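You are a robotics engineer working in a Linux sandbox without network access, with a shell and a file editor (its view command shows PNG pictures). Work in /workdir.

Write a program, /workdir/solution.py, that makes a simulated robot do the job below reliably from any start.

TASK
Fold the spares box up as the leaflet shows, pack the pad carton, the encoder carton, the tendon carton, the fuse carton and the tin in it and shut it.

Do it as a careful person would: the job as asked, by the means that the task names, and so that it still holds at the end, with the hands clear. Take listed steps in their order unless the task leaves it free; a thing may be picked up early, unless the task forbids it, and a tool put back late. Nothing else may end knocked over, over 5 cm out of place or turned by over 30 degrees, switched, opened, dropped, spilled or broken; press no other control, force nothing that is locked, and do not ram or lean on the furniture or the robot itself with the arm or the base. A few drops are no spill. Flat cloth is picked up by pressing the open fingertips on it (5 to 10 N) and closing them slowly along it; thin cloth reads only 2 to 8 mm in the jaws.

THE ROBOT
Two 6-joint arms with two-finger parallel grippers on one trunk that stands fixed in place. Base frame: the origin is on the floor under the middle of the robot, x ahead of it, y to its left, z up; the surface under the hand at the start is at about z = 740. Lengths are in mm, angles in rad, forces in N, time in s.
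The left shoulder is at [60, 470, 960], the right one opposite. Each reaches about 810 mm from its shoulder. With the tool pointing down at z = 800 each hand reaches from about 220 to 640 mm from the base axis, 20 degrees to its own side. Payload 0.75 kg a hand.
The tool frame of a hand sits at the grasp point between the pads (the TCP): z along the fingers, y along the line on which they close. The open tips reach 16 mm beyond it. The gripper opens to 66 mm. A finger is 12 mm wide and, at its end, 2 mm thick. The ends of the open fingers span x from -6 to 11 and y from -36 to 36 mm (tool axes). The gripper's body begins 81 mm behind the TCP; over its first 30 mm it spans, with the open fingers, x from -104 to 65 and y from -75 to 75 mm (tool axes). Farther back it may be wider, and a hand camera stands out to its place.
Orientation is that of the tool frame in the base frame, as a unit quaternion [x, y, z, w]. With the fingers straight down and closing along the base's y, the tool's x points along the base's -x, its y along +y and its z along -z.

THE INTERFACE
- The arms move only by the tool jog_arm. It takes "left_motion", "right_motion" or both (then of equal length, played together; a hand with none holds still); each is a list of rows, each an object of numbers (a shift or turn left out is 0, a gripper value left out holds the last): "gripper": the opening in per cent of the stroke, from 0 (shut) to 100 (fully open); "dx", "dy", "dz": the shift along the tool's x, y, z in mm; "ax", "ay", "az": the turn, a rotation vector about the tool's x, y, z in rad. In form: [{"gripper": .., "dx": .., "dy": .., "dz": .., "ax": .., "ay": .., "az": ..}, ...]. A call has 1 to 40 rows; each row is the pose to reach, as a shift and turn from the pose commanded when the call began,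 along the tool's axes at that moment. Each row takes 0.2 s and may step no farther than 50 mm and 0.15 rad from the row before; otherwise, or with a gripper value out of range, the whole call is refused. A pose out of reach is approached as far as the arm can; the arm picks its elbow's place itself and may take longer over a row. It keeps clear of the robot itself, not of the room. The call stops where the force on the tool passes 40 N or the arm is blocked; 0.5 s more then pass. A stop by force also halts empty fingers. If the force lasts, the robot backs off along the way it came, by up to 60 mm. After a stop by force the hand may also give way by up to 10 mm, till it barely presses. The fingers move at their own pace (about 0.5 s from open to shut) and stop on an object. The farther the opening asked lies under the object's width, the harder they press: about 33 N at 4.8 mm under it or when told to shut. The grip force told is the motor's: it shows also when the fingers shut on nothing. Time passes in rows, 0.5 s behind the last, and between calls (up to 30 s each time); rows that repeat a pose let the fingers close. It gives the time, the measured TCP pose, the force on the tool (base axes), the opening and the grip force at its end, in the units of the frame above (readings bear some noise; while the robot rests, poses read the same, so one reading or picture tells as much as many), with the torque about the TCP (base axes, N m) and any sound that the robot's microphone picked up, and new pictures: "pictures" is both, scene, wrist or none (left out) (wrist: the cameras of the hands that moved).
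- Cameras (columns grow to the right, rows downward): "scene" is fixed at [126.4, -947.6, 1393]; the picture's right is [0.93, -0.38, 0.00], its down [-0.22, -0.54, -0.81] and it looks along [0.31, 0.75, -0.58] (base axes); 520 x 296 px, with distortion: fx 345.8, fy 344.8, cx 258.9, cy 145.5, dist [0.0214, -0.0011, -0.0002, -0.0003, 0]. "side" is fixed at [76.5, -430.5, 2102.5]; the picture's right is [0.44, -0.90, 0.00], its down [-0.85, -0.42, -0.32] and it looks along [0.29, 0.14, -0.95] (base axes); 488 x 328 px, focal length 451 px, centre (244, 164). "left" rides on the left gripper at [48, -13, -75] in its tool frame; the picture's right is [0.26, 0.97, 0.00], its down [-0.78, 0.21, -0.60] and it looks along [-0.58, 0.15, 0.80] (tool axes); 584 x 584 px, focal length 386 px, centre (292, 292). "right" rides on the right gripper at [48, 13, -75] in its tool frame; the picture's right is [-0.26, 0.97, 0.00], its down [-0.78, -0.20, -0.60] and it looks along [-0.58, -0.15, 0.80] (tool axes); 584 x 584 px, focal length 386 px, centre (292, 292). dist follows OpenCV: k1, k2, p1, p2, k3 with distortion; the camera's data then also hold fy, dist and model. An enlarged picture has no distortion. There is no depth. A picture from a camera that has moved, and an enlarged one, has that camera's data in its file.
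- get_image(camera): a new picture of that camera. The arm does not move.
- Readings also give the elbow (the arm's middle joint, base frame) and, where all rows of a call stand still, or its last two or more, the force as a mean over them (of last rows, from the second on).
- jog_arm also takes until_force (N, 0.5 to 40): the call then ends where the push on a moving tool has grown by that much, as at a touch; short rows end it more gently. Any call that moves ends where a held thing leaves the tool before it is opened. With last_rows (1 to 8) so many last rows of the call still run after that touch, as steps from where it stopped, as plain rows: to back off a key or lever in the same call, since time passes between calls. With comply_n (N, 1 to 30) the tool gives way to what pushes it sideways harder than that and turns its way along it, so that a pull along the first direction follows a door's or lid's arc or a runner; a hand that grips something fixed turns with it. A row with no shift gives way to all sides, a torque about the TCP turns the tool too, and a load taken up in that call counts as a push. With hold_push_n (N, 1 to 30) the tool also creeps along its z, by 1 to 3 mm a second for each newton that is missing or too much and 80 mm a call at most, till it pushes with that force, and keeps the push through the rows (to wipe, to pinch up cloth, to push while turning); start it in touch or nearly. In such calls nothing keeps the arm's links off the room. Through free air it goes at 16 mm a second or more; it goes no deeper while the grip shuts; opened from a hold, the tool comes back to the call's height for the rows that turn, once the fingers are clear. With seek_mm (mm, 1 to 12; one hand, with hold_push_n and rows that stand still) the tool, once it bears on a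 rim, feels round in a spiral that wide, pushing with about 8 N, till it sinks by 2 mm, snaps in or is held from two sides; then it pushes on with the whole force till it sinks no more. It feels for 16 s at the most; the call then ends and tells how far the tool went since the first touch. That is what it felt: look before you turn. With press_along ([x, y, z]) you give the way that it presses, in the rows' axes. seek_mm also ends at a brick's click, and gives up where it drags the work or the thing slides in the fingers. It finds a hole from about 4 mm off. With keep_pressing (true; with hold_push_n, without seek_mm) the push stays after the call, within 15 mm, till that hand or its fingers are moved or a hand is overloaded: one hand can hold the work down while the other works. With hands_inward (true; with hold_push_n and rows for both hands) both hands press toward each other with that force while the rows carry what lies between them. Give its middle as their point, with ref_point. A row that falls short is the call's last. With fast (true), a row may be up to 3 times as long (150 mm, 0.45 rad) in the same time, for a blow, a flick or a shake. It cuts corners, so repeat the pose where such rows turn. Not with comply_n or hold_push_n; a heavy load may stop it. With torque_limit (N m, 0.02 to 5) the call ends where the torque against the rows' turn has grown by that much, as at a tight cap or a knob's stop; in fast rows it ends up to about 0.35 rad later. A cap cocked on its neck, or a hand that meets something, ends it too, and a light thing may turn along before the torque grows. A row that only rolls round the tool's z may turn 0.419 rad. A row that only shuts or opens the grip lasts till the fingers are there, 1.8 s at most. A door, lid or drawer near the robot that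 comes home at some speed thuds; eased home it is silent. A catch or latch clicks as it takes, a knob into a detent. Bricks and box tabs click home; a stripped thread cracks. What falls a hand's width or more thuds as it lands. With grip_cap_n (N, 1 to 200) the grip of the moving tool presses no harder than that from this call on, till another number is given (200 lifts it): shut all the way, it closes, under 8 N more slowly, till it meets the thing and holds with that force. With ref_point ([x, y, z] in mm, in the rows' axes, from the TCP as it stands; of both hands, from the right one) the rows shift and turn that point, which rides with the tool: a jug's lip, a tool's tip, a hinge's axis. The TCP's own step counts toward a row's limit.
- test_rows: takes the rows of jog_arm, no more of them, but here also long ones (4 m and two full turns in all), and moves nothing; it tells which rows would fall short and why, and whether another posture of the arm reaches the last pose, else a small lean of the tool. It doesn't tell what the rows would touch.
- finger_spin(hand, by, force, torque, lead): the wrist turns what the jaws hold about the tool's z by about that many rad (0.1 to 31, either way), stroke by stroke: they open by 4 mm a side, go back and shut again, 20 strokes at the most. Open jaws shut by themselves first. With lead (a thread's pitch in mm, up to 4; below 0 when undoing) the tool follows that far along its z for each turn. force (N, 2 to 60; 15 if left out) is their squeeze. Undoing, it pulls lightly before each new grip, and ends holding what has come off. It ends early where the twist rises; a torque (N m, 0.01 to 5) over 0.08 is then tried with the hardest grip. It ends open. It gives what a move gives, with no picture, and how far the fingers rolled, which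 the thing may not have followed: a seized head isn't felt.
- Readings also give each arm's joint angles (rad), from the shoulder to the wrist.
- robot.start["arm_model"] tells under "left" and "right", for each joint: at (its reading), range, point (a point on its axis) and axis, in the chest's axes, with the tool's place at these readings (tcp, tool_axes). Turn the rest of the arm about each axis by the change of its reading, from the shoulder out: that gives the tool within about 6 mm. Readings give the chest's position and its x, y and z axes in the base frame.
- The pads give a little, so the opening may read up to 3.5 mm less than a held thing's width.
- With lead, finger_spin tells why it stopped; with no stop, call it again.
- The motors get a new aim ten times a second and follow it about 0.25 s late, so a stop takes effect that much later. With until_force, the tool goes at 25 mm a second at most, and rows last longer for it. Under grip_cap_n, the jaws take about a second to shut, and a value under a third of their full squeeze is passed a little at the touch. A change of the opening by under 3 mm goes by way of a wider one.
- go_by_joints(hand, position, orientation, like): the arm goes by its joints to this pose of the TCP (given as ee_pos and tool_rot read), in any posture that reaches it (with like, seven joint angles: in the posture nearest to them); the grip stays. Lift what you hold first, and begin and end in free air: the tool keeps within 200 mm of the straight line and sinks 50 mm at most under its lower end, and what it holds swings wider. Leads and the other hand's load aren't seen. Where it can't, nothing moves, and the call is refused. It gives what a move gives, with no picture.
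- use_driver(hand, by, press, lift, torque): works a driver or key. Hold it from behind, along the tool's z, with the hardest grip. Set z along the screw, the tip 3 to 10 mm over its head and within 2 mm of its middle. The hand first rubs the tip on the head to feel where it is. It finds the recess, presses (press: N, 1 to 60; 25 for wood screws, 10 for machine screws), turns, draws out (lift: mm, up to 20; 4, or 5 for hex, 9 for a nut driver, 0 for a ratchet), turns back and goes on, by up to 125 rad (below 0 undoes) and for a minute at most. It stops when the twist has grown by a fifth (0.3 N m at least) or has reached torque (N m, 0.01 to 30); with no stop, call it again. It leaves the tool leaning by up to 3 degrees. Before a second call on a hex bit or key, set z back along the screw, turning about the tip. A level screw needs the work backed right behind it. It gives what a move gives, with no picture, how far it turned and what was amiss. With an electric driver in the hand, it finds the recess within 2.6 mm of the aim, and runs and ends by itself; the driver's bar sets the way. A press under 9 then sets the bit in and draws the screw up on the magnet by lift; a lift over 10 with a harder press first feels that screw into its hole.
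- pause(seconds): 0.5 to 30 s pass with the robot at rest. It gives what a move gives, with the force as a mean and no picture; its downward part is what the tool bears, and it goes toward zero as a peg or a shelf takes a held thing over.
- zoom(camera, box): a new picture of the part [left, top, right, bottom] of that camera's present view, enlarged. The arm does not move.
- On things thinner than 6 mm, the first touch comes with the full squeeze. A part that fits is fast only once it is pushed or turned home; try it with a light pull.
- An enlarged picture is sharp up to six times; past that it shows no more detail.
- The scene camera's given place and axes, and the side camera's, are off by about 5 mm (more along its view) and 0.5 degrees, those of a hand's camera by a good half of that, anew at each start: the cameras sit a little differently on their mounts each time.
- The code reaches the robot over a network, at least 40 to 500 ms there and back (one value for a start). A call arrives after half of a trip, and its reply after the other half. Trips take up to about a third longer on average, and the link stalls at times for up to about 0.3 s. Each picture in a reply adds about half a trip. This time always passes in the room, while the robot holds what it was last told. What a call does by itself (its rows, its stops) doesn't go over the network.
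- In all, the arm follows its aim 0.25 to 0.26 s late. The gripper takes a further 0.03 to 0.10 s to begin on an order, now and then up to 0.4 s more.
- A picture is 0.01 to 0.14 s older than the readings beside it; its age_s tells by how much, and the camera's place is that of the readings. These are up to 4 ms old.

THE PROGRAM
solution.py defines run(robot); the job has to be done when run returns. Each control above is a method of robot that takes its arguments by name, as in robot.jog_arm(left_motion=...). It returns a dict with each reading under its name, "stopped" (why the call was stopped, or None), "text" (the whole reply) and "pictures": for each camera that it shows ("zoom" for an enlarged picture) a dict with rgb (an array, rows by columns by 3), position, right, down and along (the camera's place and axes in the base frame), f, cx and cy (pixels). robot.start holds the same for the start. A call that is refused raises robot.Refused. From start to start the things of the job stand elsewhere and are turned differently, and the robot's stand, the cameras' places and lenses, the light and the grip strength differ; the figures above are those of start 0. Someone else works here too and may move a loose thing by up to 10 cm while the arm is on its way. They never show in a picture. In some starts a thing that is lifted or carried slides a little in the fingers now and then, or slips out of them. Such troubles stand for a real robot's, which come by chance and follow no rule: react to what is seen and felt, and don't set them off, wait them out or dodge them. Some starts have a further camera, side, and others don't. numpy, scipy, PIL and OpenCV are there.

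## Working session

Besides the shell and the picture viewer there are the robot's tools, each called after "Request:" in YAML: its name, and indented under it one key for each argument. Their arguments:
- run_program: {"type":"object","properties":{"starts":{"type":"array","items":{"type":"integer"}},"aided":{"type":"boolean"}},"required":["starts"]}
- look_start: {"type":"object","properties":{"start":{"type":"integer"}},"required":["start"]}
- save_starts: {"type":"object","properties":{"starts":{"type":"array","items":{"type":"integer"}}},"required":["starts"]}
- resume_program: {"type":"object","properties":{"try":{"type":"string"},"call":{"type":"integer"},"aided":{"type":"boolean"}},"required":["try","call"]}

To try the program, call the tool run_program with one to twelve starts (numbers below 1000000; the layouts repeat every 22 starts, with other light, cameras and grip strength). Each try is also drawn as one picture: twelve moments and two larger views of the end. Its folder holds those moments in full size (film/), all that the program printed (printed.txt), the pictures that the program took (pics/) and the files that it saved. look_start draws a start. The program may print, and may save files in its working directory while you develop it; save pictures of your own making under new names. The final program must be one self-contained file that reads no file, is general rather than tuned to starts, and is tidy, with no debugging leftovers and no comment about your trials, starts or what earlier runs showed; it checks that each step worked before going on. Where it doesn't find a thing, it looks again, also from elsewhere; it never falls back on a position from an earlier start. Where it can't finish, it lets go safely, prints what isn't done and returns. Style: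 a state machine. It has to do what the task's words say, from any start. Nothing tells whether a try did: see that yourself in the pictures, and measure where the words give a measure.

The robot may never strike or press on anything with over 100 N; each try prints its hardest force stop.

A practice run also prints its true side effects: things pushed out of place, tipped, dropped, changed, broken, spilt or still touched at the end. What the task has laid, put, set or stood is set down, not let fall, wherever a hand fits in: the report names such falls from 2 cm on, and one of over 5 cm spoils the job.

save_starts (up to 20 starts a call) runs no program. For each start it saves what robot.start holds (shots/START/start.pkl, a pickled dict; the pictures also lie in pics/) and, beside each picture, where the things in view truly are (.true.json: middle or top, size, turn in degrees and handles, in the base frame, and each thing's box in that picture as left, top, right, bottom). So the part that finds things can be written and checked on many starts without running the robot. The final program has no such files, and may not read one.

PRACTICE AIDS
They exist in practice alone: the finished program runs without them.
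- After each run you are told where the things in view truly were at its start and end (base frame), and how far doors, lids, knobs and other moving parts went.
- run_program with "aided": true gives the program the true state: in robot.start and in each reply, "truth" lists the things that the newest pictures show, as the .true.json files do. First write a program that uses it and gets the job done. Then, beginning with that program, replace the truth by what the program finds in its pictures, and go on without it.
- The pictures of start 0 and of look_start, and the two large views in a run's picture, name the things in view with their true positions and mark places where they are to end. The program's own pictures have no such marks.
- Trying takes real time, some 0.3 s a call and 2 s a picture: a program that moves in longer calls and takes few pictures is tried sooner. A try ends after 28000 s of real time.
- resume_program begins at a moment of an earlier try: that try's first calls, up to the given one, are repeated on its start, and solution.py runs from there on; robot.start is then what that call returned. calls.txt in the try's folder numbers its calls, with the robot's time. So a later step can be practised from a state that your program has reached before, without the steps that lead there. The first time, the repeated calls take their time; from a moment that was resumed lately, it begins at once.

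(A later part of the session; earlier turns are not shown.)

```bash
cd /workdir; cat src/d_vision.py src/e_table.py
```

```text
# ---------------------------------------------------------------- pictures

class View:
    """A picture with its camera.

    Colours are logarithms, taken against the table's own: `red` is log(red / green), `yellow` is
    log(green / blue). Card is told from the table by being a little redder.
    """

    def __init__(self, picture, arm=None):
        self.picture, self.arm = picture, arm
        self.camera = arm.name if arm else "scene"
        axes = Rotation.from_matrix(np.column_stack([picture[k] for k in ("right", "down", "along")]))
        self.given = self.frame = pose(picture["position"], axes.as_matrix())
        if arm:
            self.motors = arm.motors.copy()
            self.mount = np.linalg.inv(arm.fk(arm.motors)) @ self.given
        log = np.log(cv2.GaussianBlur(picture["rgb"].astype(np.float32), (0, 0), 0.8) + 4)
        self.tones = np.dstack([log[..., 0] - log[..., 1], log[..., 1] - log[..., 2], log.max(axis=2)])

    def tones_at(self, grid, wanted=True):
        """The colours at the wanted points of a grid, as far as they are in view and well lit."""
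        tones = self.plan(self.tones, grid)
        return tones[wanted & (tones[..., 2] > np.log(70))]

    def balance(self, samples):
        """Takes the table's colour from samples that are, for a good part, of the table."""
        samples = samples[samples[:, 1] > np.percentile(samples[:, 1], 70) - 0.15]
        tone = np.median(samples[np.abs(samples[:, 0] - np.percentile(samples[:, 0], 20)) < 0.03], axis=0)
        self.red, self.yellow, self.light = np.moveaxis(self.tones - tone, 2, 0)
        red, yellow, light = self.red, self.yellow, self.light
        self.card = (red > 0.05) & (red < 0.22) & (yellow > -0.06) & (yellow < 0.35) & (light > -1.2)
        self.bare = (np.abs(red) < 0.036) & (yellow > -0.09) & (yellow < 0.2) & (light > -0.65)
        self.white = (red > -0.16) & (red < 0.01) & (yellow > -0.35) & (yellow < -0.12) & (light > -0.5)

    @property
    def eye(self):
        return self.frame[:3, 3]

    def project(self, points):
        p = self.picture
        local = (points - self.eye) @ self.frame[:3, :3]
        xy = local[..., :2] / np.maximum(local[..., 2:], 1.0)
        if "dist" in p:
            square = np.minimum((xy ** 2).sum(axis=-1, keepdims=True), 2.0)
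            xy = xy * (1 + p["dist"][0] * square + p["dist"][1] * square ** 2)
        return xy * (p["f"], p.get("fy", p["f"])) + (p["cx"], p["cy"])

    def gradient(self, points, normals):
        """How far each point's image moves along its normal as the point moves in space."""
        at = self.project(points)
        return np.column_stack([((self.project(points + 0.1 * axis) - at) * normals).sum(axis=1) / 0.1
                                for axis in np.eye(3)])

    @staticmethod
    def sample(image, pixels, outside=np.nan):
        return map_coordinates(image, [pixels[..., 1] - 0.5, pixels[..., 0] - 0.5], order=1, cval=outside)

    def plan(self, image, grid):
        """The image's values at a grid of points; zero outside the picture."""
        pixels = np.clip(self.project(grid) - 0.5, -9, 9999).astype(np.float32)
        pixels[(grid - self.eye) @ self.frame[:3, 2] < 20] = -9
        return cv2.remap(image.astype(np.float32), pixels, None, cv2.INTER_LINEAR)

    def shadow(self, solids, origin, size, step):
        """A mask of the grid cells on the table that convex solids hide from this camera."""
        mask = np.zeros(size, np.uint8)
        for points in solids:
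            stretch = (self.eye[2] - origin[2]) / np.maximum(self.eye[2] - points[:, 2:], 25)
            cells = (self.eye + (points - self.eye) * stretch - origin)[:, 1::-1] / step
            cv2.fillConvexPoly(mask, cv2.convexHull(np.rint(cells * 8).astype(np.int32)), 1, shift=3)
        return mask

    def paint(self, polygons):
        """A mask of the pixels that the polygons cover."""
        mask = np.zeros(self.tones.shape[:2], np.uint8)
        for polygon in polygons:
            depth = (polygon - self.eye) @ self.frame[:3, 2] - 15
            kept = []
            for a, b, da, db in zip(polygon, np.roll(polygon, -1, axis=0), depth, np.roll(depth, -1)):
                kept += [a] * int(da > 0) + [a + (b - a) * da / (da - db + 1e-9)] * int(da * db < 0)
            if len(kept) > 2:
                cv2.fillPoly(mask, [np.rint((self.project(np.array(kept)) - 0.5) * 8).astype(np.int32)], 1, shift=3)
        return mask

    def steps(self, pixels, normals, reach):
        """Along each normal, the offset (px) at which card gives way to what lies behind; nan if none."""
        offsets = np.arange(-reach - 4, reach + 4.01, 0.5)
        beside = normals[:, None, None, ::-1] * (-1, 1) * vec(-2, 0, 2)[:, None]
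        grid = pixels[:, None, None] + normals[:, None, None] * offsets[:, None, None] + beside
        red = self.sample(self.red, grid).mean(axis=2)
        light = self.sample(self.light, grid, -9.0).min(axis=2)
        inner, outer = red[:, :-16], red[:, 16:]
        drop = red[:, 5:-11] - red[:, 11:-5]
        offsets = offsets[8:-8]
        fits = ((inner - outer > 0.035) & (inner > 0.04) & (inner < 0.22) & (outer > -0.18) & (outer < 0.06)
                & (light[:, :-16] > -1.3) & (light[:, 16:] > -0.85))
        score = np.where(fits, np.minimum(drop, 0.1 + 0.1 * drop), 0) * np.exp(-0.25 * (offsets / reach) ** 2)
        rows, best = np.arange(len(pixels)), np.clip(np.nan_to_num(score).argmax(axis=1), 1, len(offsets) - 2)
        before, peak, after = (drop[rows, best + k] for k in (-1, 0, 1))
        fine = np.clip(0.25 * (before - after) / np.minimum(before - 2 * peak + after, -1e-6), -0.5, 0.5)
        return np.where(score[rows, best] > 0.02, offsets[best] + fine, np.nan)


def level_grid(centre, half, step, height=TABLE):
    """Points on a level plane, rows along x and columns along y."""
    x, y = (c + step * np.arange(-n, n + 1) for c, n in zip(centre, np.rint(np.multiply(half, (1, 1)) / step)))
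    return np.dstack([*np.meshgrid(x, y, indexing="ij"), np.full((len(x), len(y)), height)])


def kernel(size):
    return cv2.getStructuringElement(cv2.MORPH_ELLIPSE, (size, size))


class Matcher:
    """Slides a shape over the table and sums, in each view, the evidence that it covers."""

    def __init__(self, evidence, centre, radius, reach, step, height=TABLE):
        """`evidence` pairs views with images that are 1 on the thing and -1 on what it would hide."""
        self.step, self.count = step, int(np.ceil(reach / step))
        cells = int(np.ceil(radius / step))
        grid = level_grid(centre, (cells + self.count) * step, step, height)
        self.origin, self.size = grid[self.count, self.count], (2 * cells + 1,) * 2
        self.places = level_grid(centre, self.count * step, step)[..., :2]
        self.maps = [(view, view.plan(image, grid)) for view, image in evidence]

    def scores(self, solids, rim=0):
        """For each place, the area (mm²) that speaks for the solids; `rim` cells round them should be free."""
        total = np.zeros(self.places.shape[:2])
        for view, evidence in self.maps:
            mask = view.shadow(solids, self.origin, self.size, self.step)
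            wider = cv2.dilate(mask, kernel(2 * rim + 1))
            column, row, columns, rows = cv2.boundingRect(wider)
            if rows:
                template = (1.5 * mask - 0.5 * wider)[row:row + rows, column:column + columns].astype(np.float32)
                window = evidence[row:row + rows + 2 * self.count, column:column + columns + 2 * self.count]
                total += cv2.matchTemplate(window, template, cv2.TM_CCORR)
        return total * self.step ** 2

    def best(self, scores):
        return scores.max(), self.places[np.unravel_index(scores.argmax(), scores.shape)]


# ---------------------------------------------------------------- tracking the box

SHAKE = vec(0.3, 0.3, 0.3, 0.001, 0.001, 0.001)        # by how much a single picture's camera may be off


class Tracker:
    """A Kalman filter on the box's place and creases, the joints' zeros and the cameras' mounts."""

    PLACE = slice(0, 3)
    ANGLES = slice(3, 17)
    BOX = slice(0, 17)
    ZERO = {"left": slice(17, 23), "right": slice(23, 29)}
    MOUNT = {"left": slice(29, 35), "right": slice(35, 41), "scene": slice(41, 47)}
    RIG = slice(17, 47)
    SHAKE = slice(47, 53)

    def __init__(self):
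        self.x = np.zeros(53)
        self.cov = np.diag(np.r_[[20, 20, 0.1], [1e-3] * 14, [0.015, 0.005, 0.008, 0.05, 0.05, 0.07] * 2,
                                 [4, 4, 4, 0.005, 0.005, 0.005] * 2, [6, 6, 6, 0.008, 0.008, 0.008], SHAKE] ** 2)

    @property
    def place(self):
        return self.x[self.PLACE].copy()

    @property
    def box(self):
        return on_table(self.place)

    @property
    def angles(self):
        return dict(zip(CREASES, np.degrees(self.x[self.ANGLES])))

    @property
    def spread(self):
        return np.sqrt(np.diag(self.cov))

    def reset(self, index, values, spread):
        """Forgets what is known of some entries, and puts a guess in its place."""
        self.x[index] = values
        self.cov[index, :] = self.cov[:, index] = 0
        index = np.atleast_1d(np.arange(len(self.x))[index])
        self.cov[index, index] = np.square(spread)

    def expect(self, crease, degrees, spread):
        self.reset(3 + CREASES.index(crease), np.radians(degrees), np.radians(spread))

    def loosen(self, distance, degrees=1.0):
        """Allows for the box having slid about that far, and its raised panels having given that much."""
        self.reset(self.PLACE, self.place, np.maximum(self.spread[self.PLACE], (distance, distance, distance / 220)))
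        for (crease, angle), spread in zip(self.angles.items(), np.degrees(self.spread[self.ANGLES])):
            self.expect(crease, angle, max(spread, degrees if angle > 5 and crease != "rim" else degrees / 8))

    def fix_rig(self):
        """Takes the joints' zeros and the cameras' mounts as known from now on."""
        self.reset(self.RIG, self.x[self.RIG], self.spread[self.RIG] / 100)

    def aim(self, view):
        """Sets the view's camera where the filter has it."""
        mount = self.x[self.MOUNT[view.camera]] + self.x[self.SHAKE]
        nominal = view.arm.fk(view.motors + self.x[self.ZERO[view.camera]]) @ view.mount if view.arm else view.given
        view.frame = nominal @ pose(mount[:3], rot(mount[3:]))

    def solids(self):
        return [carry(frame, PANELS[name][3]) for name, frame in folded(self.angles, self.box).items()]

    def search(self, views):
        """Moves the box and its doubtful creases, within their spread, to where they cover card best."""
        guess, spread = self.x.copy(), self.spread
        evidence = [(view, view.card * 1.0 - view.bare) for view in views]
        doubtful = [2] + [i for i in range(3, 17) if spread[i] > np.radians(2.5)]
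        reach = 2.5 * spread[:2].max()
        for attempt in range(3):
            step = np.clip(reach / 12, 2.5, 5)
            matcher = Matcher(evidence, self.x[:2], 400, reach, step)
            unlikely = 30 * (((matcher.places - guess[:2]) / spread[:2]) ** 2).sum(axis=2)
            before = self.x.copy()
            for i in doubtful:
                pitch = step / 200 if i == 2 else np.radians(1.5 if CREASES[i - 3] in ("back", "lid") else 3)
                values = np.arange(0, min(2.5 * spread[i], np.pi), pitch)
                values = guess[i] + np.r_[values, -values[1:]]
                if i > 2:
                    values = values[(values > -0.1) & (values < 2.3)]
                elif attempt:
                    values = self.x[2] + pitch * np.arange(-3, 4)
                trials = []
                for self.x[i] in values:
                    score, place = matcher.best(matcher.scores(self.solids()) - unlikely)
                    trials.append((score - 30 * ((self.x[i] - guess[i]) / spread[i]) ** 2, self.x[i], *place))
                _, self.x[i], *place = max(trials)
            self.x[:2] = place
            if np.abs(self.x - before)[:2].max() < 4 and np.abs(self.x - before)[2:17].max() < 0.05:
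                break
            reach = min(reach, 20)

    def jacobian(self, view, points, normals, panels):
        """How each point's image moves along its normal with each entry of the filter."""
        grad = view.gradient(points, normals)
        out = np.zeros((len(points), len(self.x)))

        def about(axis, point):
            return np.cross(points - point, grad) @ axis

        out[:, :2], out[:, 2] = grad[:, :2], about(Z, self.box[:3, 3])
        frames = folded(self.angles, self.box)
        for i, crease in enumerate(CREASES):
            frame = frames[crease]
            out[:, 3 + i] = CARRIES[i][panels] * about(frame[:3, :3] @ HINGES[crease], carry(frame, PANELS[crease][1]))
        axes = view.frame[:3, :3]
        camera = -np.hstack([grad @ axes, np.cross(points - view.eye, grad) @ axes])
        out[:, self.MOUNT[view.camera]] = out[:, self.SHAKE] = camera
        if view.arm:
            _, axes, pivots = view.arm.chain(view.motors + self.x[self.ZERO[view.camera]])
            out[:, self.ZERO[view.camera]] = -np.column_stack([about(a, p) for a, p in zip(axes, pivots)])
        return out

    def outline(self, view):
        """Points of the box's silhouette: on the flat blank, their panels, their pixels and normals."""
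        frames = folded(self.angles, self.box)
        mask = view.paint([carry(frames[name], panel[3] + Z * face * CARD / 2)
                           for name, panel in PANELS.items() for face in (-1, 1)])
        flat, outward, panels = EDGES
        points, pixels = self.placed(flat, panels), view.project(self.placed(flat, panels))

        def image_of(direction):
            return view.project(self.placed(flat + direction, panels)) - pixels

        normals = unit(image_of(np.cross(outward, Z))[:, ::-1] * (-1, 1) + 1e-9)
        normals *= np.sign((image_of(outward) * normals).sum(axis=1))[:, None]
        flat = flat + np.outer(np.sign((image_of(Z) * normals).sum(axis=1)), Z) * CARD / 2
        pixels = view.project(self.placed(flat, panels))
        free = np.all([view.sample(mask, pixels + normals * gap, 1) == 0 for gap in (2.5, 4, 6)], axis=0)
        free &= (points - view.eye) @ view.frame[:3, 2] > 25
        return flat[free], panels[free], pixels[free], normals[free]

    def placed(self, flat, panels):
        frames = np.array(list(folded(self.angles, self.box).values()))[panels]
        return np.einsum("nij,nj->ni", frames[:, :3, :3], flat) + frames[:, :3, 3]

    def promise(self, view):
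        """The information that a picture from this place would add; the fingers hide its lower half."""
        self.aim(view)
        flat, panels, pixels, normals = self.outline(view)
        rows = self.jacobian(view, self.placed(flat, panels), normals, panels)[pixels[:, 1] < view.picture["cy"]]
        return rows.T @ rows / 4

    def fit(self, views, search=True):
        """Fits the filter to the silhouettes in the views; gives the number of edge points that match."""
        self.reset(self.SHAKE, 0, SHAKE)
        prior, information = self.x.copy(), np.linalg.inv(self.cov)
        for view in views:
            self.aim(view)
        if search:
            self.search(views)
        reaches = []
        for view in views:
            flat, panels, _, normals = self.outline(view)
            jacobian = self.jacobian(view, self.placed(flat, panels), normals, panels)
            spread = np.sqrt(((jacobian @ self.cov) * jacobian).sum(axis=1))
            reaches.append(min(2.5 * np.percentile(np.r_[spread, 1], 80), (12 if view.arm else 5) if search else 50))
        for shrink in (1, 0.7, 0.4, 0) if search else (1, 1, 0.7, 0.5, 0.35, 0.2, 0.1, 0.05, 0):
            matches = []
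            for view, reach in zip(views, reaches):
                self.aim(view)
                reach = np.ceil(max(reach * shrink, 3))
                flat, panels, pixels, normals = self.outline(view)
                offsets = view.steps(pixels, normals, reach)
                good = np.isfinite(offsets)
                matches.append((view, reach, flat[good], panels[good], normals[good],
                                (pixels + normals * offsets[:, None])[good]))
            for narrowing in (3, 5, 8):
                total, pull, matched = information.copy(), information @ (self.x - prior), 0
                for view, reach, flat, panels, normals, seen in matches:
                    self.aim(view)
                    points = self.placed(flat, panels)
                    miss = ((view.project(points) - seen) * normals).sum(axis=1)
                    jacobian = self.jacobian(view, points, normals, panels)
                    weight = 0.4 / (max(0.6, reach / narrowing) ** 2 + miss ** 2)
                    total += jacobian.T @ (jacobian * weight[:, None])
                    pull += jacobian.T @ (weight * miss)
                    matched += (np.abs(miss) < 1.5).sum()
                self.x -= np.linalg.solve(total, pull)
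        self.cov = np.linalg.inv(total)
        self.x[self.SHAKE] = 0
        for view in views:
            self.aim(view)
        return matched

    def mismatch(self, view):
        """The area (mm²) in which the view shows table under the model, or card close round it."""
        grid = level_grid(self.x[:2], 420, 3)
        mask = view.shadow(self.solids(), grid[0, 0], grid.shape[:2], 3)
        slack = kernel(3 if view.arm else 5)
        around = (cv2.dilate(mask, kernel(31)) > cv2.dilate(mask, slack)) & (grid[..., 0] < 590)
        wrong = around * (view.plan(view.card, grid) > 0.5) | cv2.erode(mask, slack) * (view.plan(view.bare, grid) > 0.5)
        return 9 * int(cv2.morphologyEx(wrong, cv2.MORPH_OPEN, np.ones((2, 2), np.uint8)).sum())
# ---------------------------------------------------------------- the table and the things to pack

class Item:
    """A thing to pack. Its frame lies under its middle, with x along its length."""

    def __init__(self, name, size, slot, colour):
        self.name, self.size, self.slot, self.colour = name, vec(*size), vec(*slot), colour
        self.round = name == "tin"
        self.radius = size[0] / 2 if self.round else np.hypot(*size[:2]) / 2
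        self.place = None               # (x, y, yaw), once it is found
        self.base = 0.0                 # the height of what it lies on
        self.refuted = []               # places where it seemed to be but was not
        self.packed = False
        if self.round:
            outline = [(cosd(a) / 2, sind(a) / 2) for a in range(0, 360, 30)]
        else:
            outline = list(itertools.product((-0.5, 0, 0.5), repeat=2))
        self.top = np.array([(x, y, 1.0) for x, y in outline]) * self.size

    def points(self, place=None):
        """Points of its top and bottom."""
        place = self.place if place is None else place
        return carry(on_table(place, self.base), np.vstack([self.top, self.top * (1, 1, 0)]))

    def find(self, views, centre, reach, step, allowed=None):
        """Looks for it within reach of the centre; gives its place and how well that matches (1 at best)."""
        evidence = [(view, self.colour(view) * 1.0 - (view.bare | view.card)) for view in views]
        matcher = Matcher(evidence, centre, self.radius + 45, reach, step)
        barred = 0 if allowed is None else np.where(allowed(matcher.places), 0, 1e9)
        trials = []
        for yaw in (0,) if self.round else np.arange(0, np.pi, step / 50):
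            solid = self.points((*centre, yaw))[:len(self.top) if self.round else None]
            score, place = matcher.best(matcher.scores([solid], rim=int(np.ceil(5 / step))) - barred)
            trials.append((score, *place, yaw))
        place = vec(*max(trials)[1:])
        return place, max(self.share(view, self.colour(view), place) for view in views)

    def share(self, view, mask, place):
        """How much of its top, if it lay at the place, would be in the view's mask."""
        top = carry(on_table(place, self.base), self.top * (0.8, 0.8, 1))
        return np.mean(view.sample(mask * 1.0, view.project(top), 0))


def make_items():
    """Each with its length, width and height, its place (x, y, yaw) in the box, and its colour."""
    return [
        Item("pad carton", (62, 40, 19), (-33, -40, np.pi / 2), lambda v: (v.red > 0.35) & (v.yellow < 0.4)),
        Item("encoder carton", (48, 42, 20), (28, -50, np.pi / 2), lambda v: (v.red < -0.2) & (v.yellow < -0.33)),
        Item("tendon carton", (55, 36, 18), (-33, 33, np.pi / 2),
             lambda v: (v.red < -0.2) & (v.yellow > -0.2) & (v.yellow < 0.35)),
        Item("fuse carton", (50, 28, 18), (28, 43, 0), lambda v: (v.yellow > 0.4) & (v.red > 0.03)),
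        Item("tin", (43, 43, 18), (28, 1, 0), lambda v: v.white),
    ]


class Table:
    """A map of the table top, gathered from pictures."""

    STEP = 5
    GRID = level_grid((475, -175), (325, 625), STEP)

    def __init__(self):
        self.seen_bare, self.seen_white, self.covered = np.zeros((3, *self.GRID.shape[:2]), np.uint8)
        self.bare = self.known = self.seen_bare > 0
        self.clutter = np.zeros((0, 3))                         # points on what may stand to the right of the work
        self.front, self.end = 150.0, 450.0                     # x of its near edge, y of its left end
        self.foot = np.full(self.GRID.shape[1], 600.0)          # x of the leaflet's foot, for each y

    def note(self, view, box):
        for seen, mask in ((self.seen_bare, view.bare), (self.seen_white, view.white)):
            seen |= cv2.morphologyEx((view.plan(mask, self.GRID) > 0.7).astype(np.uint8), cv2.MORPH_OPEN, kernel(3))
        self.covered = self.footprint([box])
        _, parts = cv2.connectedComponents(self.seen_bare | cv2.dilate(self.covered, kernel(7)))
        self.bare = (self.seen_bare > 0) & (parts == np.median(parts[self.covered > 0]))
        x, y = self.GRID[..., 0], self.GRID[..., 1]
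        self.front = np.percentile(np.where(self.bare, x, 400).min(axis=0)[np.abs(y[0] + 150) < 300], 10)
        self.end = np.percentile(np.where(self.bare, y, 0).max(axis=1)[np.abs(x[:, 0] - 430) < 170], 80)
        sheet = cv2.morphologyEx(self.seen_white & ~self.bare & (x > 560) & (y < self.end), cv2.MORPH_CLOSE, kernel(3))
        _, parts, sizes, _ = cv2.connectedComponentsWithStats(sheet)
        self.foot = np.where((sheet > 0) & (sizes[parts, cv2.CC_STAT_AREA] > 150), x, 900).min(axis=0)
        self.known = cv2.morphologyEx(self.bare | self.covered, cv2.MORPH_CLOSE, kernel(15)) > 0
        unknown = (self.holds(self.GRID, 30) & (y < -440) & (x < 700) & ~self.known)[::4, ::4]
        self.clutter = np.vstack([self.GRID[::4, ::4][unknown] + Z * height for height in (30, 80)])

    def cells(self, points):
        """The rows and columns of the map that points lie in."""
        index = np.rint((np.asarray(points)[..., :2] - self.GRID[0, 0, :2]) / self.STEP).astype(int)
        return tuple(np.moveaxis(np.clip(index, 0, np.subtract(self.GRID.shape[:2], 1)), -1, 0))

    def paint(self, solids):
        mask = np.zeros(self.GRID.shape[:2], np.uint8)
        for points in solids:
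            cv2.fillConvexPoly(mask, cv2.convexHull(np.column_stack(self.cells(points)[::-1]).astype(np.int32)), 1)
        return mask

    def footprint(self, boxes):
        """The cells that the flat blank covers in any of these poses."""
        return self.paint([carry(box, panel[3]) for box in boxes for panel in PANELS.values()])

    def holds(self, points, margin=0.0):
        """Whether points lie over the table, in front of the leaflet."""
        x, y = points[..., 0], points[..., 1]
        return (x > self.front + margin) & (y < self.end - margin) & (x < self.foot[self.cells(points)[1]] - margin)

    def leaflet(self):
        """Points on the leaflet, which leans away from the robot."""
        feet = np.column_stack([self.foot, self.GRID[0, :, 1], np.full(len(self.foot), TABLE)])[::4]
        return np.vstack([feet[feet[:, 0] < 790] + (0.4 * z, 0, z) for z in range(0, 270, 22)])

    def room(self, taken):
        """Each cell's distance from the taken cells and from what is not known as table."""
        return distance_transform_edt((self.known > taken) & self.holds(self.GRID) & (self.GRID[..., 1] > -480)) * self.STEP
```

```bash
cd /workdir; cat src/f_rig.py; cat src/z_dev.py
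```

```text
# ---------------------------------------------------------------- hands and eyes together

DETOURS = sorted(itertools.product((0, 0.25, 0.5), (0, 0.05, 0.1, 0.2, 0.35)), key=lambda d: d[0] + d[1])
WANTED = np.r_[[1, 1, 0.005], [0.025] * 14, [0.001] * 12, [0.5, 0.5, 0.5, 0.001, 0.001, 0.001] * 3]
MISMATCH = 1500.0               # mm² of a picture that may disagree with the box's model


def cramp(room, wanted=15):
    """The cost of having less room than wanted."""
    return (max(wanted - room, 0) / 5) ** 2


class Rig(Hands):
    """The hands with their cameras, and what these have told of the table and the things on it."""

    def __init__(self, robot):
        super().__init__(robot)
        self.tracker, self.table, self.items = Tracker(), Table(), make_items()
        self.random = np.random.default_rng(0)
        self.table_tones = {name: np.zeros((0, 3)) for name in ("left", "right", "scene")}
        self.cameras = {arm.name: View(robot.start["pictures"][arm.name], arm) for arm in (self.left, self.right)}

    def other(self, arm):
        return self.left if arm is self.right else self.right

    def angle(self, crease):
        return self.tracker.angles[crease]

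    # ---- travel

    def obstacles(self, arm, but=None, planning=False):
        """Points of all that stands up from the table, and of the other hand unless that can make way."""
        other = self.other(arm)
        points = [self.tracker.placed(*SURFACE), self.table.leaflet(), self.table.clutter]
        points += [item.points() for item in self.items if item.place is not None and item is not but]
        if other.busy or not planning:
            points.append(carry(other.pose, block_points(hand_blocks(other.width), 4)))
        points = np.vstack(points)
        return points[points[:, 2] > TABLE + 7]

    def fly(self, arm, there, opening=None, margin=18.0):
        """Sweeps by the joints to a pose, on the least detour that keeps clear of everything."""
        opening = arm.opening if opening is None else opening
        start, end = arm.goal, arm.solve(there)
        blocks, obstacles = hand_blocks(max(opening, arm.width), arm.load), self.obstacles(arm)
        routes = []
        for swing, rise in DETOURS:
            detour = vec(-swing, -rise, 0, 0, 0, 0)
            corners = [start, start + detour, end + detour, end] if detour.any() else [start, end]
            path = [q for a, b in zip(corners, corners[1:]) for q in arm.sweep(a, b)]
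            hands = [arm.fk(start)] + [arm.fk(a + (b - a) * k) for a, b in zip([start] + path, path) for k in (0.5, 1)]
            room = np.array([clearance(hand, blocks, obstacles) for hand in hands])
            way = np.cumsum([0] + [np.dot(apart(a, b), (1, 60)) for a, b in zip(hands, hands[1:])])
            wanted = np.minimum(margin, np.minimum(room[0] + 0.15 * way, room[-1] + 0.15 * (way[-1] - way)) - 2)
            if np.all(np.array(path) - arm.zero > arm.limits[:, 0]):
                routes.append(((room - wanted).min(), path))
                if routes[-1][0] >= 0:
                    break
        spare, path = max(routes, key=lambda route: route[0])
        if spare < 3 - margin:
            raise Trouble(f"the {arm.name} hand has no free way")
        self.play(arm, [(q, opening, np.zeros(6)) for q in path])

    def rest(self, arm, **options):
        """Takes a hand to where it waits, high up on its own side."""
        there = hand_pose((330, 400 * np.sign(arm.shoulder[1]), 960), -Z, Y)
        if apart(there, arm.aimed)[0] > 20:
            self.fly(arm, there, **options)

    def make_way(self, arm):
        if not self.other(arm).busy:
            self.rest(self.other(arm))

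    # ---- looking

    def view(self, arm=None, picture=None):
        """A new picture from a hand's camera or the scene's; the first ones teach the table's colour."""
        camera = arm.name if arm else "scene"
        view = View(picture or self.call("get_image", camera=camera)["pictures"][camera], arm)
        self.tracker.aim(view)
        if len(self.table_tones[camera]) < 3000:
            samples = view.tones_at(Table.GRID, cv2.erode(self.table.bare * np.uint8(1), kernel(5)) > 0) if arm else []
            if len(samples) < 100:
                samples = view.tones_at(level_grid((435, -100), (185, 300), 6))
            self.table_tones[camera] = np.vstack([self.table_tones[camera], samples])
        if not len(self.table_tones[camera]):
            raise Trouble(f"the {camera} camera shows no table")
        view.balance(self.table_tones[camera])
        return view

    def fit(self, views, search=True):
        """Corrects the tracker by the views; tells whether they then agree with it."""
        self.tracker.fit(views, search)
        for arm in (self.left, self.right):
            zero = self.tracker.x[Tracker.ZERO[arm.name]].copy()
            arm.goal, arm.zero = arm.goal + zero - arm.zero, zero
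        return all(self.tracker.mismatch(view) < MISMATCH for view in views if view.arm)

    def look(self, arm):
        """Corrects the tracker by a picture from where the hand is."""
        view, before = self.view(arm), copy.deepcopy(self.tracker.__dict__)
        if not self.fit([view]):
            self.tracker.__dict__ = before
            raise Trouble("the box does not look as it should")
        return view

    def viewpoints(self, arm, targets, count, distances=(180, 320)):
        """Joint vectors, well clear of everything, from which the hand's camera looks at some of the targets."""
        blocks, obstacles, found = hand_blocks(STROKE), self.obstacles(arm), []
        for _ in range(6000):
            along = unit(vec(*self.random.uniform(-0.9, 0.9, 2), -1))
            hand = hand_pose((0, 0, 0), along, rot(Z * self.random.uniform(-np.pi, np.pi)) @ Y)
            camera = hand @ self.cameras[arm.name].mount
            sight = camera[:3, :3] @ unit(vec(0, -0.25, 1))
            hand[:3, 3] = self.random.choice(targets) - sight * self.random.uniform(*distances) - camera[:3, 3]
            q = arm.ik(hand, margin=0.2) if sight[2] < -0.55 and hand[0, 3] > 240 else None
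            if q is not None and abs(q[3]) < 1.2 and abs(q[5]) < 2.5 and clearance(hand, blocks, obstacles) > 45:
                found.append(q)
                if len(found) == count:
                    break
        return sorted(found, key=lambda q: len(arm.sweep(arm.goal, q)))

    def vantage(self, arm, candidates, toll):
        """Goes to that candidate from which a picture tells most, less a toll for each row of the way."""
        model, known, costs = copy.copy(self.cameras[arm.name]), np.linalg.inv(self.tracker.cov), []
        for q in candidates:
            model.motors = q - arm.zero
            left = np.linalg.inv(known + self.tracker.promise(model))[:len(WANTED), :len(WANTED)]
            costs.append(np.linalg.slogdet(np.eye(len(WANTED)) + left / np.outer(WANTED, WANTED))[1]
                         + toll * len(arm.sweep(arm.goal, q)))
        if not costs:
            raise Trouble(f"the {arm.name} hand finds no place to look from")
        q = candidates.pop(np.argmin(costs))
        if q is not arm.goal:
            self.fly(arm, arm.fk(q), margin=25)

    def doubtful(self):
        """Points of the panels whose creases are least known."""
        doubt = self.tracker.spread[Tracker.ANGLES]
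        flat, _, panels = EDGES
        chosen = CARRIES[doubt > 0.5 * doubt.max()].any(axis=0)[panels]
        return self.tracker.placed(flat[chosen], panels[chosen])

    def inspect(self, arm):
        """Looks at the box from such places that its place and its creases become known."""
        self.make_way(arm)
        for _ in range(3):
            self.vantage(arm, [arm.goal] + self.viewpoints(arm, self.doubtful(), 90)[:24], 0.2)
            self.look(arm)
            if self.known():
                break

    def known(self):
        return np.all(self.tracker.spread[Tracker.BOX] < 2.2 * WANTED[Tracker.BOX])

    def approach(self, arm, hover, opening):
        """Goes to hover(), a pose that depends on where the box is, and looks from there."""
        for _ in range(3):
            there = hover()
            self.fly(arm, there, opening)
            self.tracker.loosen(3)
            self.look(arm)
            if apart(there, hover())[0] < 8:
                return
        raise Trouble("the box keeps moving")

    def calibrate(self):
        """Finds the flat blank, and by it the joints' zeros and the cameras' mounts; gives the views."""
        views = [self.view(picture=self.robot.start["pictures"]["scene"])] if self.left.told is None else []
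        for arm in (self.right, self.left):
            self.rest(arm, margin=60)
        views.append(self.view())
        tracker = self.tracker
        tracker.__init__()
        tracker.reset(tracker.PLACE, (400, -150, 0), (110, 130, 1.2))
        tracker.search(views)
        tracker.reset(tracker.PLACE, tracker.place, (10, 10, 0.05))
        self.fit(views, search=False)
        self.table.__init__()
        for view in views:
            self.table.note(view, tracker.box)
        for arm in (self.right, self.left):
            candidates = self.viewpoints(arm, tracker.placed(*SURFACE), 60, (200, 330))
            for _ in range(6):
                self.vantage(arm, candidates, 0.05)
                views.append(self.view(arm))
                self.fit(views[-1:], search=False)
            self.rest(arm)
        self.table.__init__()
        for view in views:
            tracker.aim(view)
            self.table.note(view, tracker.box)
        if sum(tracker.mismatch(view) > MISMATCH for view in views if view.arm) > 1:
            raise Trouble("the pictures of the blank disagree")
        tracker.fix_rig()
        return views

    def survey(self):
        """Finds the box anew, wherever it has got to, from the scene's camera and both hands'."""
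        tracker = self.tracker
        for doubt in (1, 2, 3):
            before = copy.deepcopy(tracker.__dict__)
            tracker.loosen(25 * doubt, 6 * doubt)
            views = [self.view()]
            tracker.search(views)
            for arm in (self.right, self.left):
                self.make_way(arm)
                self.vantage(arm, self.viewpoints(arm, tracker.placed(*SURFACE), 30, (300, 400)), 0.05)
                views.append(self.view(arm))
            if self.fit(views) or doubt == 3:
                break
            tracker.__dict__ = before
        if not self.known():
            self.inspect(self.left if self.doubtful()[:, 1].mean() > 0 else self.right)
# ---------------------------------------------------------------- DEV ONLY
import pickle, base64, zlib, traceback, time as _time
np.set_printoptions(suppress=True, linewidth=250, precision=1)
STOP_AT = None; VERBOSE = (); SNAP = None
TN={('side',1):'left side',('side',-1):'right side','inner':'inner wall','rim':'wall top','front':'front wall','back':'back wall','lid':'lid','flap':'lid flap',('wing',1):'left lid wing',('wing',-1):'right lid wing',
    ('ear',1,1):'left front ear',('ear',-1,1):'right front ear',('ear',1,-1):'left back ear',('ear',-1,-1):'right back ear'}
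def short(c): return c if isinstance(c,str) else c[0][0]+''.join('+' if k>0 else '-' for k in c[1:])
def say(*a):
    with open('say.txt', 'a') as f: print(*a, file=f)

class Spy:
    def __init__(s, robot, n0=0):
        s._r = robot; s.start = robot.start; s.Refused = robot.Refused; s.n = n0; s.log = []; s.truth = {}; s.fresh = {}; s.t = 0; s.job = None; s.last = {}
        s.note(robot.start)
    def note(s, r):
        s.fresh = {t['name'].replace('spares box ', ''): t for t in r.get('truth') or []}
        s.truth.update(s.fresh); s.t = r.get('time_s', s.t); s.last.update({k: v for k, v in r.items() if k not in ('pictures', 'truth')})
    def __getattr__(s, name):
        f = getattr(s._r, name)
        def g(**kw):
            r = f(**kw); s.n += 1; s.note(r)
            if r.get('stopped'): say('  STOP', s.n, r['stopped'][:90], [r.get(a + '_contact_force') for a in ('left', 'right')])
            for l in r['text'].split('\n'):
                if l.startswith('heard') or 'out of reach' in l: say('  ', s.n, l[:200])
            return r
        return g

class DevJob(Job):
    op = ''
    def truebox(g):
        b = g.robot.truth.get('spares box'); return vec(b['centre'][0], b['centre'][1], wrap(np.radians(b['yaw'] + 180))) if b else None
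    def true_angles(g):
        return {c: g.robot.fresh[n]['now'] for c, n in TN.items() if 'now' in g.robot.fresh.get(n, {})}
    def status(g):
        T = g.true_angles(); A = g.tracker.angles; S = dict(zip(CREASES, np.degrees(g.tracker.spread[3:17]))); tb = g.truebox()
        s = ' '.join(f"{short(c)}={A[c]:.0f}" + (f"~{S[c]:.0f}" if S[c] > 2.5 else '') + (f"({T[c]:.0f})" if c in T and abs(T[c] - A[c]) > 1.5 else '') for c in CREASES if abs(A[c]) > 2.5 or abs(T.get(c, 0)) > 2.5)
        tilt = g.robot.fresh.get('spares box', {}).get('tilt')
        return f"box {g.tracker.place * (1, 1, 57.3)}" + (f" err {(g.tracker.place - tb) * (1, 1, 57.3)}" if tb is not None else '') + (f' TILT {tilt}' if tilt and tilt > 1 else '') + ' ' + s
    def fit(g, views, search=True):
        before = g.tracker.x.copy(), g.tracker.cov.astype(np.float32); ok = super().fit(views, search); mis = [g.tracker.mismatch(v) for v in views]
        g.robot.log.append(dict(n=g.robot.n, views=[(v.camera, v.n, getattr(v, 'motors', None)) for v in views], search=search, before=before, after=g.tracker.x.copy(), mis=mis, truth=g.true_angles(), box=g.truebox(), op=g.op))
        say(f"   {g.robot.n} look {''.join(v.camera[0] for v in views)} mis={mis}", g.status()); return ok
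    def view(g, arm=None, picture=None):
        v = super().view(arm, picture); v.n = 0 if picture else g.robot.n; return v
    def sight(g, arm, item):
        off = super().sight(arm, item); t = g.robot.truth.get(item.name)
        say(f"   {g.robot.n} sight {item.name} {item.place * (1, 1, 57.3)} base {item.base} off {off:.0f}", '' if not t else f"err {item.place[:2] - t['centre'][:2]} {(np.degrees(item.place[2]) - t['yaw'] + 90) % 180 - 90:.0f}"); return off
    def tell(g, arm, tag=''):
        B = np.linalg.inv(g.tracker.box); p = B @ arm.pose; a = B @ arm.aimed; r = g.robot.last; b = g.robot.fresh.get('spares box', {})
        say(f"     {g.robot.n} {arm.name[0]} {tag} at {p[:3, 3]} d {(p - a)[:3, 3]} w={arm.width}/{arm.opening:.0f} g={r.get(arm.name + '_grasp_force')} |", ' '.join(f'{short(c)}={v:.0f}' for c, v in g.true_angles().items() if abs(v) > 2.5), b.get('centre', ''), b.get('tilt', ''))
    def play(g, arm, track, free=True, **options):
        try: super().play(arm, track, free, **options)
        finally:
            if g.op in VERBOSE or 'all' in VERBOSE: g.tell(arm, 'free' if free else '')
    def easiest(g, plans):
        c = super().easiest(plans); s = c[0] if isinstance(c, tuple) else c
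        if isinstance(s, Stance): say(f"     stance {s.arm.name[0]} {short(s.crease)} {s.station} {s.roll:.0f}", c[1] if isinstance(c, tuple) else '')
        return c
    def snap(g):
        d = {k: v for k, v in g.__dict__.items() if k not in ('robot', 'cameras', 'left', 'right', 'tracker', 'table', 'items')}
        items = [{k: v for k, v in i.__dict__.items() if k in ('place', 'base', 'packed', 'refuted')} for i in g.items]
        pickle.dump(dict(n=g.robot.n, own=d, items=items, start=g.robot.start0, **{k: getattr(g, k).__dict__ for k in ('left', 'right', 'tracker', 'table')}), open(f'snap_{g.robot.n:03d}_{g.state}.pkl', 'wb'))
        pickle.dump(g.robot.log, open('log.pkl', 'wb'))

def _state(name):
    def f(g):
        g.snap()
        if STOP_AT and STOP_AT(g): raise SystemExit
        return getattr(Job, name)(g)
    return f
def _op(name):
    def f(g, *a, **k):
        say(f"{g.robot.n} t={g.robot.t:.0f} {g.state} {name}", *[x.name if hasattr(x, 'name') else f'{x.arm.name[0]} {x.item.name} lean {x.cost * 15:.0f}' if isinstance(x, Grasp) else x for x in a if not callable(x)])
        old, g.op = g.op, name
        try: return getattr(Job, name)(g, *a, **k)
        except Trouble as e: say('  TROUBLE', g.robot.n, name, e); raise
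        finally: g.op = old
    return f
for _n in Job.STEPS: setattr(DevJob, _n, _state(_n))
for _n in 'calibrate survey withdraw search transfer hold tip_up stand overfold slide fold_ear lift_front roll_front raise_back lift_lid tuck_flap press_lid check_contents'.split(): setattr(DevJob, _n, _op(_n))

def experiment(g): g.run()

def run(robot):
    st = pickle.loads(zlib.decompress(base64.b64decode(SNAP))) if SNAP else None
    spy = Spy(robot, st['n'] if st else 0); now = spy.start
    if st: spy.start = st['start']
    spy.start0 = {k: v for k, v in spy.start.items() if k not in ('truth', 'text')}
    spy.start0['pictures'] = {k: dict(p, rgb=np.zeros((584, 584, 3), np.uint8) if k in ('left', 'right') else None) for k, p in spy.start['pictures'].items()}
    if not st: open('start0.z', 'wb').write(zlib.compress(pickle.dumps(spy.start0)))
    spy.start0['pictures'] = {k: dict(p, rgb=None) for k, p in spy.start0['pictures'].items()}
    if st: spy.start = dict(spy.start, pictures={k: dict(p, rgb=np.zeros((584, 584, 3), np.uint8)) for k, p in spy.start['pictures'].items()})
    g = DevJob(spy)
    if st:
        g.__dict__.update(st['own'])
        for k in ('left', 'right', 'tracker', 'table'): getattr(g, k).__dict__.update(st[k])
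        for i, d in zip(g.items, st['items']): i.__dict__.update(d)
    t0 = _time.time()
    try: experiment(g)
    except SystemExit: pass
    except Exception: say('\n'.join(l for l in traceback.format_exc().split('\n') if '~~' not in l and '^^' not in l)[-900:])
    finally:
        g.snap(); say('END', g.robot.n, g.state, f't={g.robot.t:.0f} real={_time.time() - t0:.0f} cpu={_time.process_time():.0f}', g.status())
```

```bash
cd /workdir; sed -n 1,270p src/g_moves.py
```

```text
# ---------------------------------------------------------------- working the card

ROLLS = (0.0, np.pi)
HINGE = vec(-85.5, 52.3)        # (y, z) of the lid's crease when the back wall stands


class Stance:
    """How a hand stands across a crease of the blank: where along it, and which way round.

    Places are (y, z) in the crease's frame: outward from the crease, and up from the table.
    """

    def __init__(self, tracker, crease, arm, station, roll):
        self.tracker, self.crease, self.arm, self.station, self.roll = tracker, crease, arm, station, roll

    @property
    def frame(self):
        return self.tracker.box @ crease_frame(self.crease, self.station)

    def point(self, y, z):
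        return carry(self.frame, (0, y, z))

    def way(self, y, z):
        return self.frame[:3, :3] @ (0, y, z)

    def pose(self, y, z, lean=0.0, offset=0.0):
        """The hand leaning inward by `lean`, its middle `offset` outward of (y, z) along the jaws' line."""
        hand = hand_pose((0, y, z), vec(0, sind(lean), -cosd(lean)), Y)
        return self.frame @ shifted(hand, hand[:3, 1] * offset) @ turn(Z, self.roll)

    def holding(self, reach, **angles):
        """The hand shut on the panel, its tips `reach` from the crease, when the creases are at these angles."""
        _, point, way, _ = PANELS[self.crease]
        hand = hand_pose(point + way * reach + np.abs(HINGES[self.crease]) * self.station, -way, -Z)
        return folded(angles, self.tracker.box)[self.crease] @ hand @ turn(Z, self.roll)


def on_panel(name, reach, below=0.0, **angles):
    """(y, z) in the box frame of a point on the outer face of a panel on the box's middle line."""
    _, point, way, _ = PANELS[name]
    return carry(folded(angles)[name], point + way * reach - Z * (CARD / 2 + below))[1:]


def direction(degrees):
    return vec(cosd(degrees), sind(degrees))


def slope(way):
    return np.degrees(np.arctan2(way[1], way[0]))


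class Folding(Rig):
    """The moves that fold the blank. Each tells the tracker what it should have brought about."""

    def easiest(self, plans):
        """Of (choice, arm, poses, extra cost), the choice whose poses come most easily and with most room."""
        obstacles = {arm: self.obstacles(arm, planning=True) for arm in (self.left, self.right)}
        best, least = None, np.inf
        for choice, arm, poses, cost in plans:
            cost += arm.strain(poses)
            if cost < least:
                cost += cramp(min(gap(hand, BODY, obstacles[arm]) for hand in poses))
                best, least = (choice, cost) if cost < least else (best, least)
        if best is None:
            raise Trouble("no hand can reach the work")
        return best

    def stances(self, crease, arms=None):
        """The ways to stand across a crease, each with the cost of being off its middle."""
        middle, offs = {"side": (0, (18, 36, 52, 66)), "wing": (-235, (10, 20))}.get(crease[0], (0, ()))
        for arm in arms or (self.right, self.left):
            for off, roll in itertools.product([0] + [off * sign for off in offs for sign in (1, -1)], ROLLS):
                yield Stance(self.tracker, crease, arm, middle + off, roll), (off / 25) ** 2

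    def stance(self, crease, plan, arms=None):
        """The stance in which the poses plan(stance) come most easily."""
        stance = self.easiest((each, each.arm, plan(each), cost) for each, cost in self.stances(crease, arms))
        self.make_way(stance.arm)
        return stance

    def expect(self, crease, top, spread=6.0):
        """A crease that is held at an angle for some seconds springs back to a good half of it."""
        self.tracker.expect(crease, max(self.angle(crease), 0.57 * top), spread)

    # ---- holding the blank down

    def leaning(self, point, toward, lean, roll):
        """A hand at a point of the box frame, its body leaning `toward`, its jaws' line across that."""
        along = -Z * cosd(lean) - toward * sind(lean)
        return self.tracker.box @ hand_pose(vec(*point), along, np.cross(along, toward)) @ turn(Z, roll)

    def hold(self, arm, y, lean, force):
        """Pins the blank to the table with shut fingers, on its middle line."""
        def at(lift, roll):
            return self.leaning((0, y, CARD + 5 * sind(lean) + lift), Y * np.sign(y), lean, roll)

        roll = self.easiest((roll, arm, [at(85, roll), at(0, roll)], 0) for roll in ROLLS)
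        self.make_way(arm)
        self.fly(arm, at(85, roll), 0)
        self.move(arm, [at(10, roll)], speed=90)
        self.settle(arm, 2.5)
        arm.busy = True
        self.follow(arm, [(at(lift, roll), 0, -Z * force * share)
                          for lift, share in ((6, 0), (3, 0), (1, 0), (0, 0.3), (0, 0.7), (0, 1))])

    def unhold(self, arm):
        if arm.busy:
            here = arm.pose
            self.follow(arm, [(shifted(here, Z * lift), arm.opening, -Z * force) for lift, force in ((0, 3), (1, 0), (4, 0))])
            self.lift(arm, 80)
            arm.busy = False

    # ---- raising a panel

    def tip_up(self, creases, arms=None):
        """Pinches a nearly flat panel between a finger on its parent and one on the table, and tilts the hand.

        Of several panels that are alike, it takes the handiest.
        """
        width, angle = breadth(creases[0]), max(self.angle(creases[0]), 0)
        first, cap = (-3.2, 11) if angle < 4 else (0, 9)
        inset = min(20, 62 - width * cosd(angle) - 0.087 * width * sind(angle))
        span = min(STROKE, inset + width * cosd(angle) + 0.087 * width * sind(angle) + 4)
        stance, top = self.easiest(
            ((s, top), s.arm, [s.pose(20, 78), s.pose(22, 2, first), s.pose(-inset, 4, top, 28)], cost + (44 - top) / 2)
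            for crease in creases for s, cost in self.stances(crease, arms) for top in range(44, 19, -3))
        arm, crease = stance.arm, stance.crease
        self.make_way(arm)

        def pinned(tilt, opening, lift=0.0, push=0.0, pull=0.0, told=None):
            hand = stance.pose(-inset, CARD + lift + 2 * max(0, sind(tilt)), tilt, opening / 2)
            return hand, opening if told is None else told, stance.way(-pull, -push), stance.point(-inset, CARD)

        self.approach(arm, lambda: pinned(0, span, 75)[0], span)
        self.tracker.expect(crease, angle + 18, 12)
        self.move(arm, [pinned(first, span, 10)[0]])
        self.settle(arm)
        self.follow(arm, [pinned(first, span, lift, push) for lift, push in ((6, 0), (3, 0), (1.5, 0), (0.5, 3), (0.5, 6))])
        force = np.clip(6 + 29 - arm.force, 8, 14)
        self.follow(arm, [pinned(first, span - less, 0.5, force, told=span - 9) for less in (2, 4, 4)], grip_cap_n=cap)
        force = np.clip(force + 31 - arm.force, 8, 14)
        inset = arm.width / 2 - (np.linalg.inv(stance.frame) @ arm.pose)[1, 3]
        edges = (inset, 0) + width * direction(np.arange(150.0)).T
        height = max(0, width * sind(angle) - 2)
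        spans = np.sqrt(np.maximum((edges ** 2).sum(axis=1) - height ** 2, 1))
        tilts = np.r_[first + np.cumsum([0.5, 0.5, 0.7, 1, 1.5, 2]), np.arange(first + 9, top, 3), [top] * 12]
        openings = np.interp(np.r_[0, tilts], slope(edges.T) - slope((spans, height)), spans)
        openings = openings[1:] - openings[0] + arm.width
        told = min(openings[-1], np.sqrt(width ** 2 - height ** 2)) - 6
        steps = [pinned(tilt, opening, 0, force, 2.5, told) for tilt, opening in zip(tilts, openings)]
        self.follow(arm, steps[:8])
        self.follow(arm, steps[8:], grip_cap_n=7)
        held, wide = arm.width, min(STROKE, arm.width + (8 if angle < 20 else 25))
        self.follow(arm, [pinned(top, held, 0, force / 3, told=held + 4), pinned(top, held, 1, force / 6, told=held + 4),
                          pinned(top, held + 4, 3, 0), pinned(top, wide, 8, 0), pinned(0.8 * top, wide, 20, 0)])
        self.move(arm, [pinned(top / 2, STROKE, 55)[0], pinned(0, STROKE, 75)[0]], STROKE, grip_cap_n=200)
        self.tracker.loosen(5)
        return arm

    def clamp(self, stance):
        """Shuts the jaws on a partly raised panel, which stands up in them; gives the tips' reach from the crease."""
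        arm, width = stance.arm, breadth(stance.crease)

        def beside(z):
            return stance.pose(max(width * cosd(self.angle(stance.crease)), 0) + 7, z, 0, -STROKE / 2)

        self.approach(arm, lambda: beside(80), STROKE)
        start = min(self.angle(stance.crease), 85)
        depth = min(width * sind(start) - 2, 30)
        self.tracker.expect(stance.crease, max(start, 45), 20)
        self.move(arm, [beside(width * sind(start) - depth + 12)])
        self.settle(arm, 2.5)
        self.move(arm, [beside(width * sind(start) - depth + 2)], speed=30)
        steps = []
        for angle in np.r_[start, start, np.arange(start + 2, 50, 4), [a for a in (55, 62, 70, 80) if a > start], 90, 90, 90]:
            opening = max((depth * cosd(angle) + CARD) / sind(angle) - 0.087 * depth * (angle < 80), CARD)
            hand = stance.pose(width * cosd(angle) + CARD / 2, width * sind(angle) - depth + CARD, 0, -opening / 2)
            steps.append((hand, opening if angle < 80 else 0))
        self.follow(arm, steps, grip_cap_n=200)
        self.check_card(arm)
        return width - depth

    def check_card(self, arm):
        if arm.width > 5:
            self.grip(arm, 0)
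        if not 0.7 < arm.width < 5.5:
            raise Trouble(f"the {arm.name} hand has not got the card")

    def let_go(self, arm, opening=55):
        self.grip(arm, opening)
        self.lift(arm, 62)
        self.tracker.loosen(8)

    def stand(self, crease, most):
        """Takes a partly raised panel in the jaws and folds it over, to `most` degrees if the arm can."""
        def arc(stance, angles, reach=breadth(crease) - 16):
            return [stance.pose(reach * cosd(a), CARD / 2 + reach * sind(a), a - 90) for a in angles]

        stance, top = self.easiest(((s, top), s.arm, [s.pose(25, 80), s.pose(25, 4)] + arc(s, (90, top)), cost + (most - top) / 4)
                                   for s, cost in self.stances(crease) for top in range(most, 99, -10))
        self.make_way(stance.arm)
        reach = self.clamp(stance)
        self.move(stance.arm, arc(stance, np.linspace(90, top, 8), reach), spin=0.35, free=False)
        self.call("pause", seconds=3)
        self.move(stance.arm, arc(stance, np.linspace(top, 85, 8), reach), spin=0.5, free=False)
        self.let_go(stance.arm)
        self.tracker.expect(crease, 0.57 * top, 6)
        return stance.arm

    def overfold(self, crease, top):
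        """Pins the parent with one finger and pushes the raised panel far over with the other."""
        width, start, reach, force = breadth(crease), self.angle(crease), 23, 6
        inset = min(width - 5, 60 - width * cosd(start))

        def tilt_for(angle):
            return slope((inset, -2) + reach * direction(angle) + CARD / 2 * direction(angle - 90))

        def opening_for(angle, tilt):
            along, jaws, up = direction(angle), direction(tilt), direction(tilt + 90)
            root = (inset, -CARD / 2 - 2 * sind(tilt)) + CARD / 2 * direction(angle - 90)
            edge = root + width * along
            touch = root + along * (np.clip(-(root @ up) / (along @ up), 0, width) if along @ up > 0.05 else width)
            return max(edge @ jaws - 0.087 * max(0, edge @ up), touch @ jaws)

        def pinned(tilt, opening, lift=0.0, push=force, bear=0.0):
            hand = stance.pose(-inset, CARD + lift + 2 * sind(tilt), tilt, opening / 2)
            return hand, opening, -Z * (push + bear), stance.point(opening * cosd(tilt) * bear / (force + bear) - inset, CARD)

        first = max([0] + [tilt for tilt in np.arange(0, tilt_for(100)) if opening_for(start, tilt) < 60])
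        angles = np.linspace(start, top, 14)
        tilts = [first + (tilt_for(angle) - first) * min(1, i / 9) for i, angle in enumerate(angles)]
        stance = self.stance(crease, lambda s: [s.pose(-inset, 82, first, 33)] + [s.pose(-inset, 3, t, 20) for t in tilts[::3]])
        arm = stance.arm
        self.approach(arm, lambda: pinned(first, STROKE, 80)[0], STROKE)
        self.expect(crease, top)
        self.move(arm, [pinned(first, STROKE, 55)[0], pinned(first, STROKE, 10)[0]], speed=70)
        self.settle(arm, 2.5)
        landing = [pinned(first, STROKE, lift, force * share) for lift, share in ((6, 0), (3, 0), (1, 0), (0, 0.5), (0, 1))]
        there = [pinned(tilt, opening_for(a, tilt), bear=max(0, -5 * cosd(a))) for a, tilt in zip(angles, tilts)]
        back = [pinned(tilt, opening_for(a, tilt) + 1) for a, tilt in zip(angles[::-2], tilts[::-2])]
        self.follow(arm, landing + [pinned(first, 62.5)] + there + there[-1:] * 15)
        self.follow(arm, back + landing[::-1])
        self.move(arm, [pinned(first, STROKE, 80)[0]])
        self.tracker.loosen(10)
        return arm

    def slide(self, place):
        """Draws the blank toward a place, by one of its raised sides."""
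        def drawn(hand, share):
            return blend(hand, on_table(place) @ np.linalg.inv(self.tracker.box) @ hand, share)

        stance, share = self.easiest(
            ((s, share), s.arm, [s.pose(20, 80)] + [drawn(s.pose(0, 22), k * share) for k in (0, 0.5, 1)], cost + 12 * (1 - share))
            for side in SIDES if self.angle(side) > 40 for s, cost in self.stances(side) for share in (1, 0.6, 0.3))
        arm, angle = stance.arm, self.angle(stance.crease)
        self.make_way(arm)
        self.clamp(stance)
        hand = arm.aimed
        box = drawn(hand, share) @ np.linalg.inv(hand) @ self.tracker.box
        self.tracker.loosen(apart(box, self.tracker.box)[0] / 2)
        self.move(arm, [drawn(hand, share)], speed=70, spin=0.25, free=False)
        self.settle(arm, 3)
        self.tracker.reset(Tracker.PLACE, (*box[:2, 3], np.arctan2(box[1, 0], box[0, 0])), (8, 8, 0.05))
        self.let_go(arm)
        self.tracker.expect(stance.crease, max(angle, 50), 4)
        return arm

    # ---- the ears and the front wall

    def fold_ear(self, arm, ear):
```

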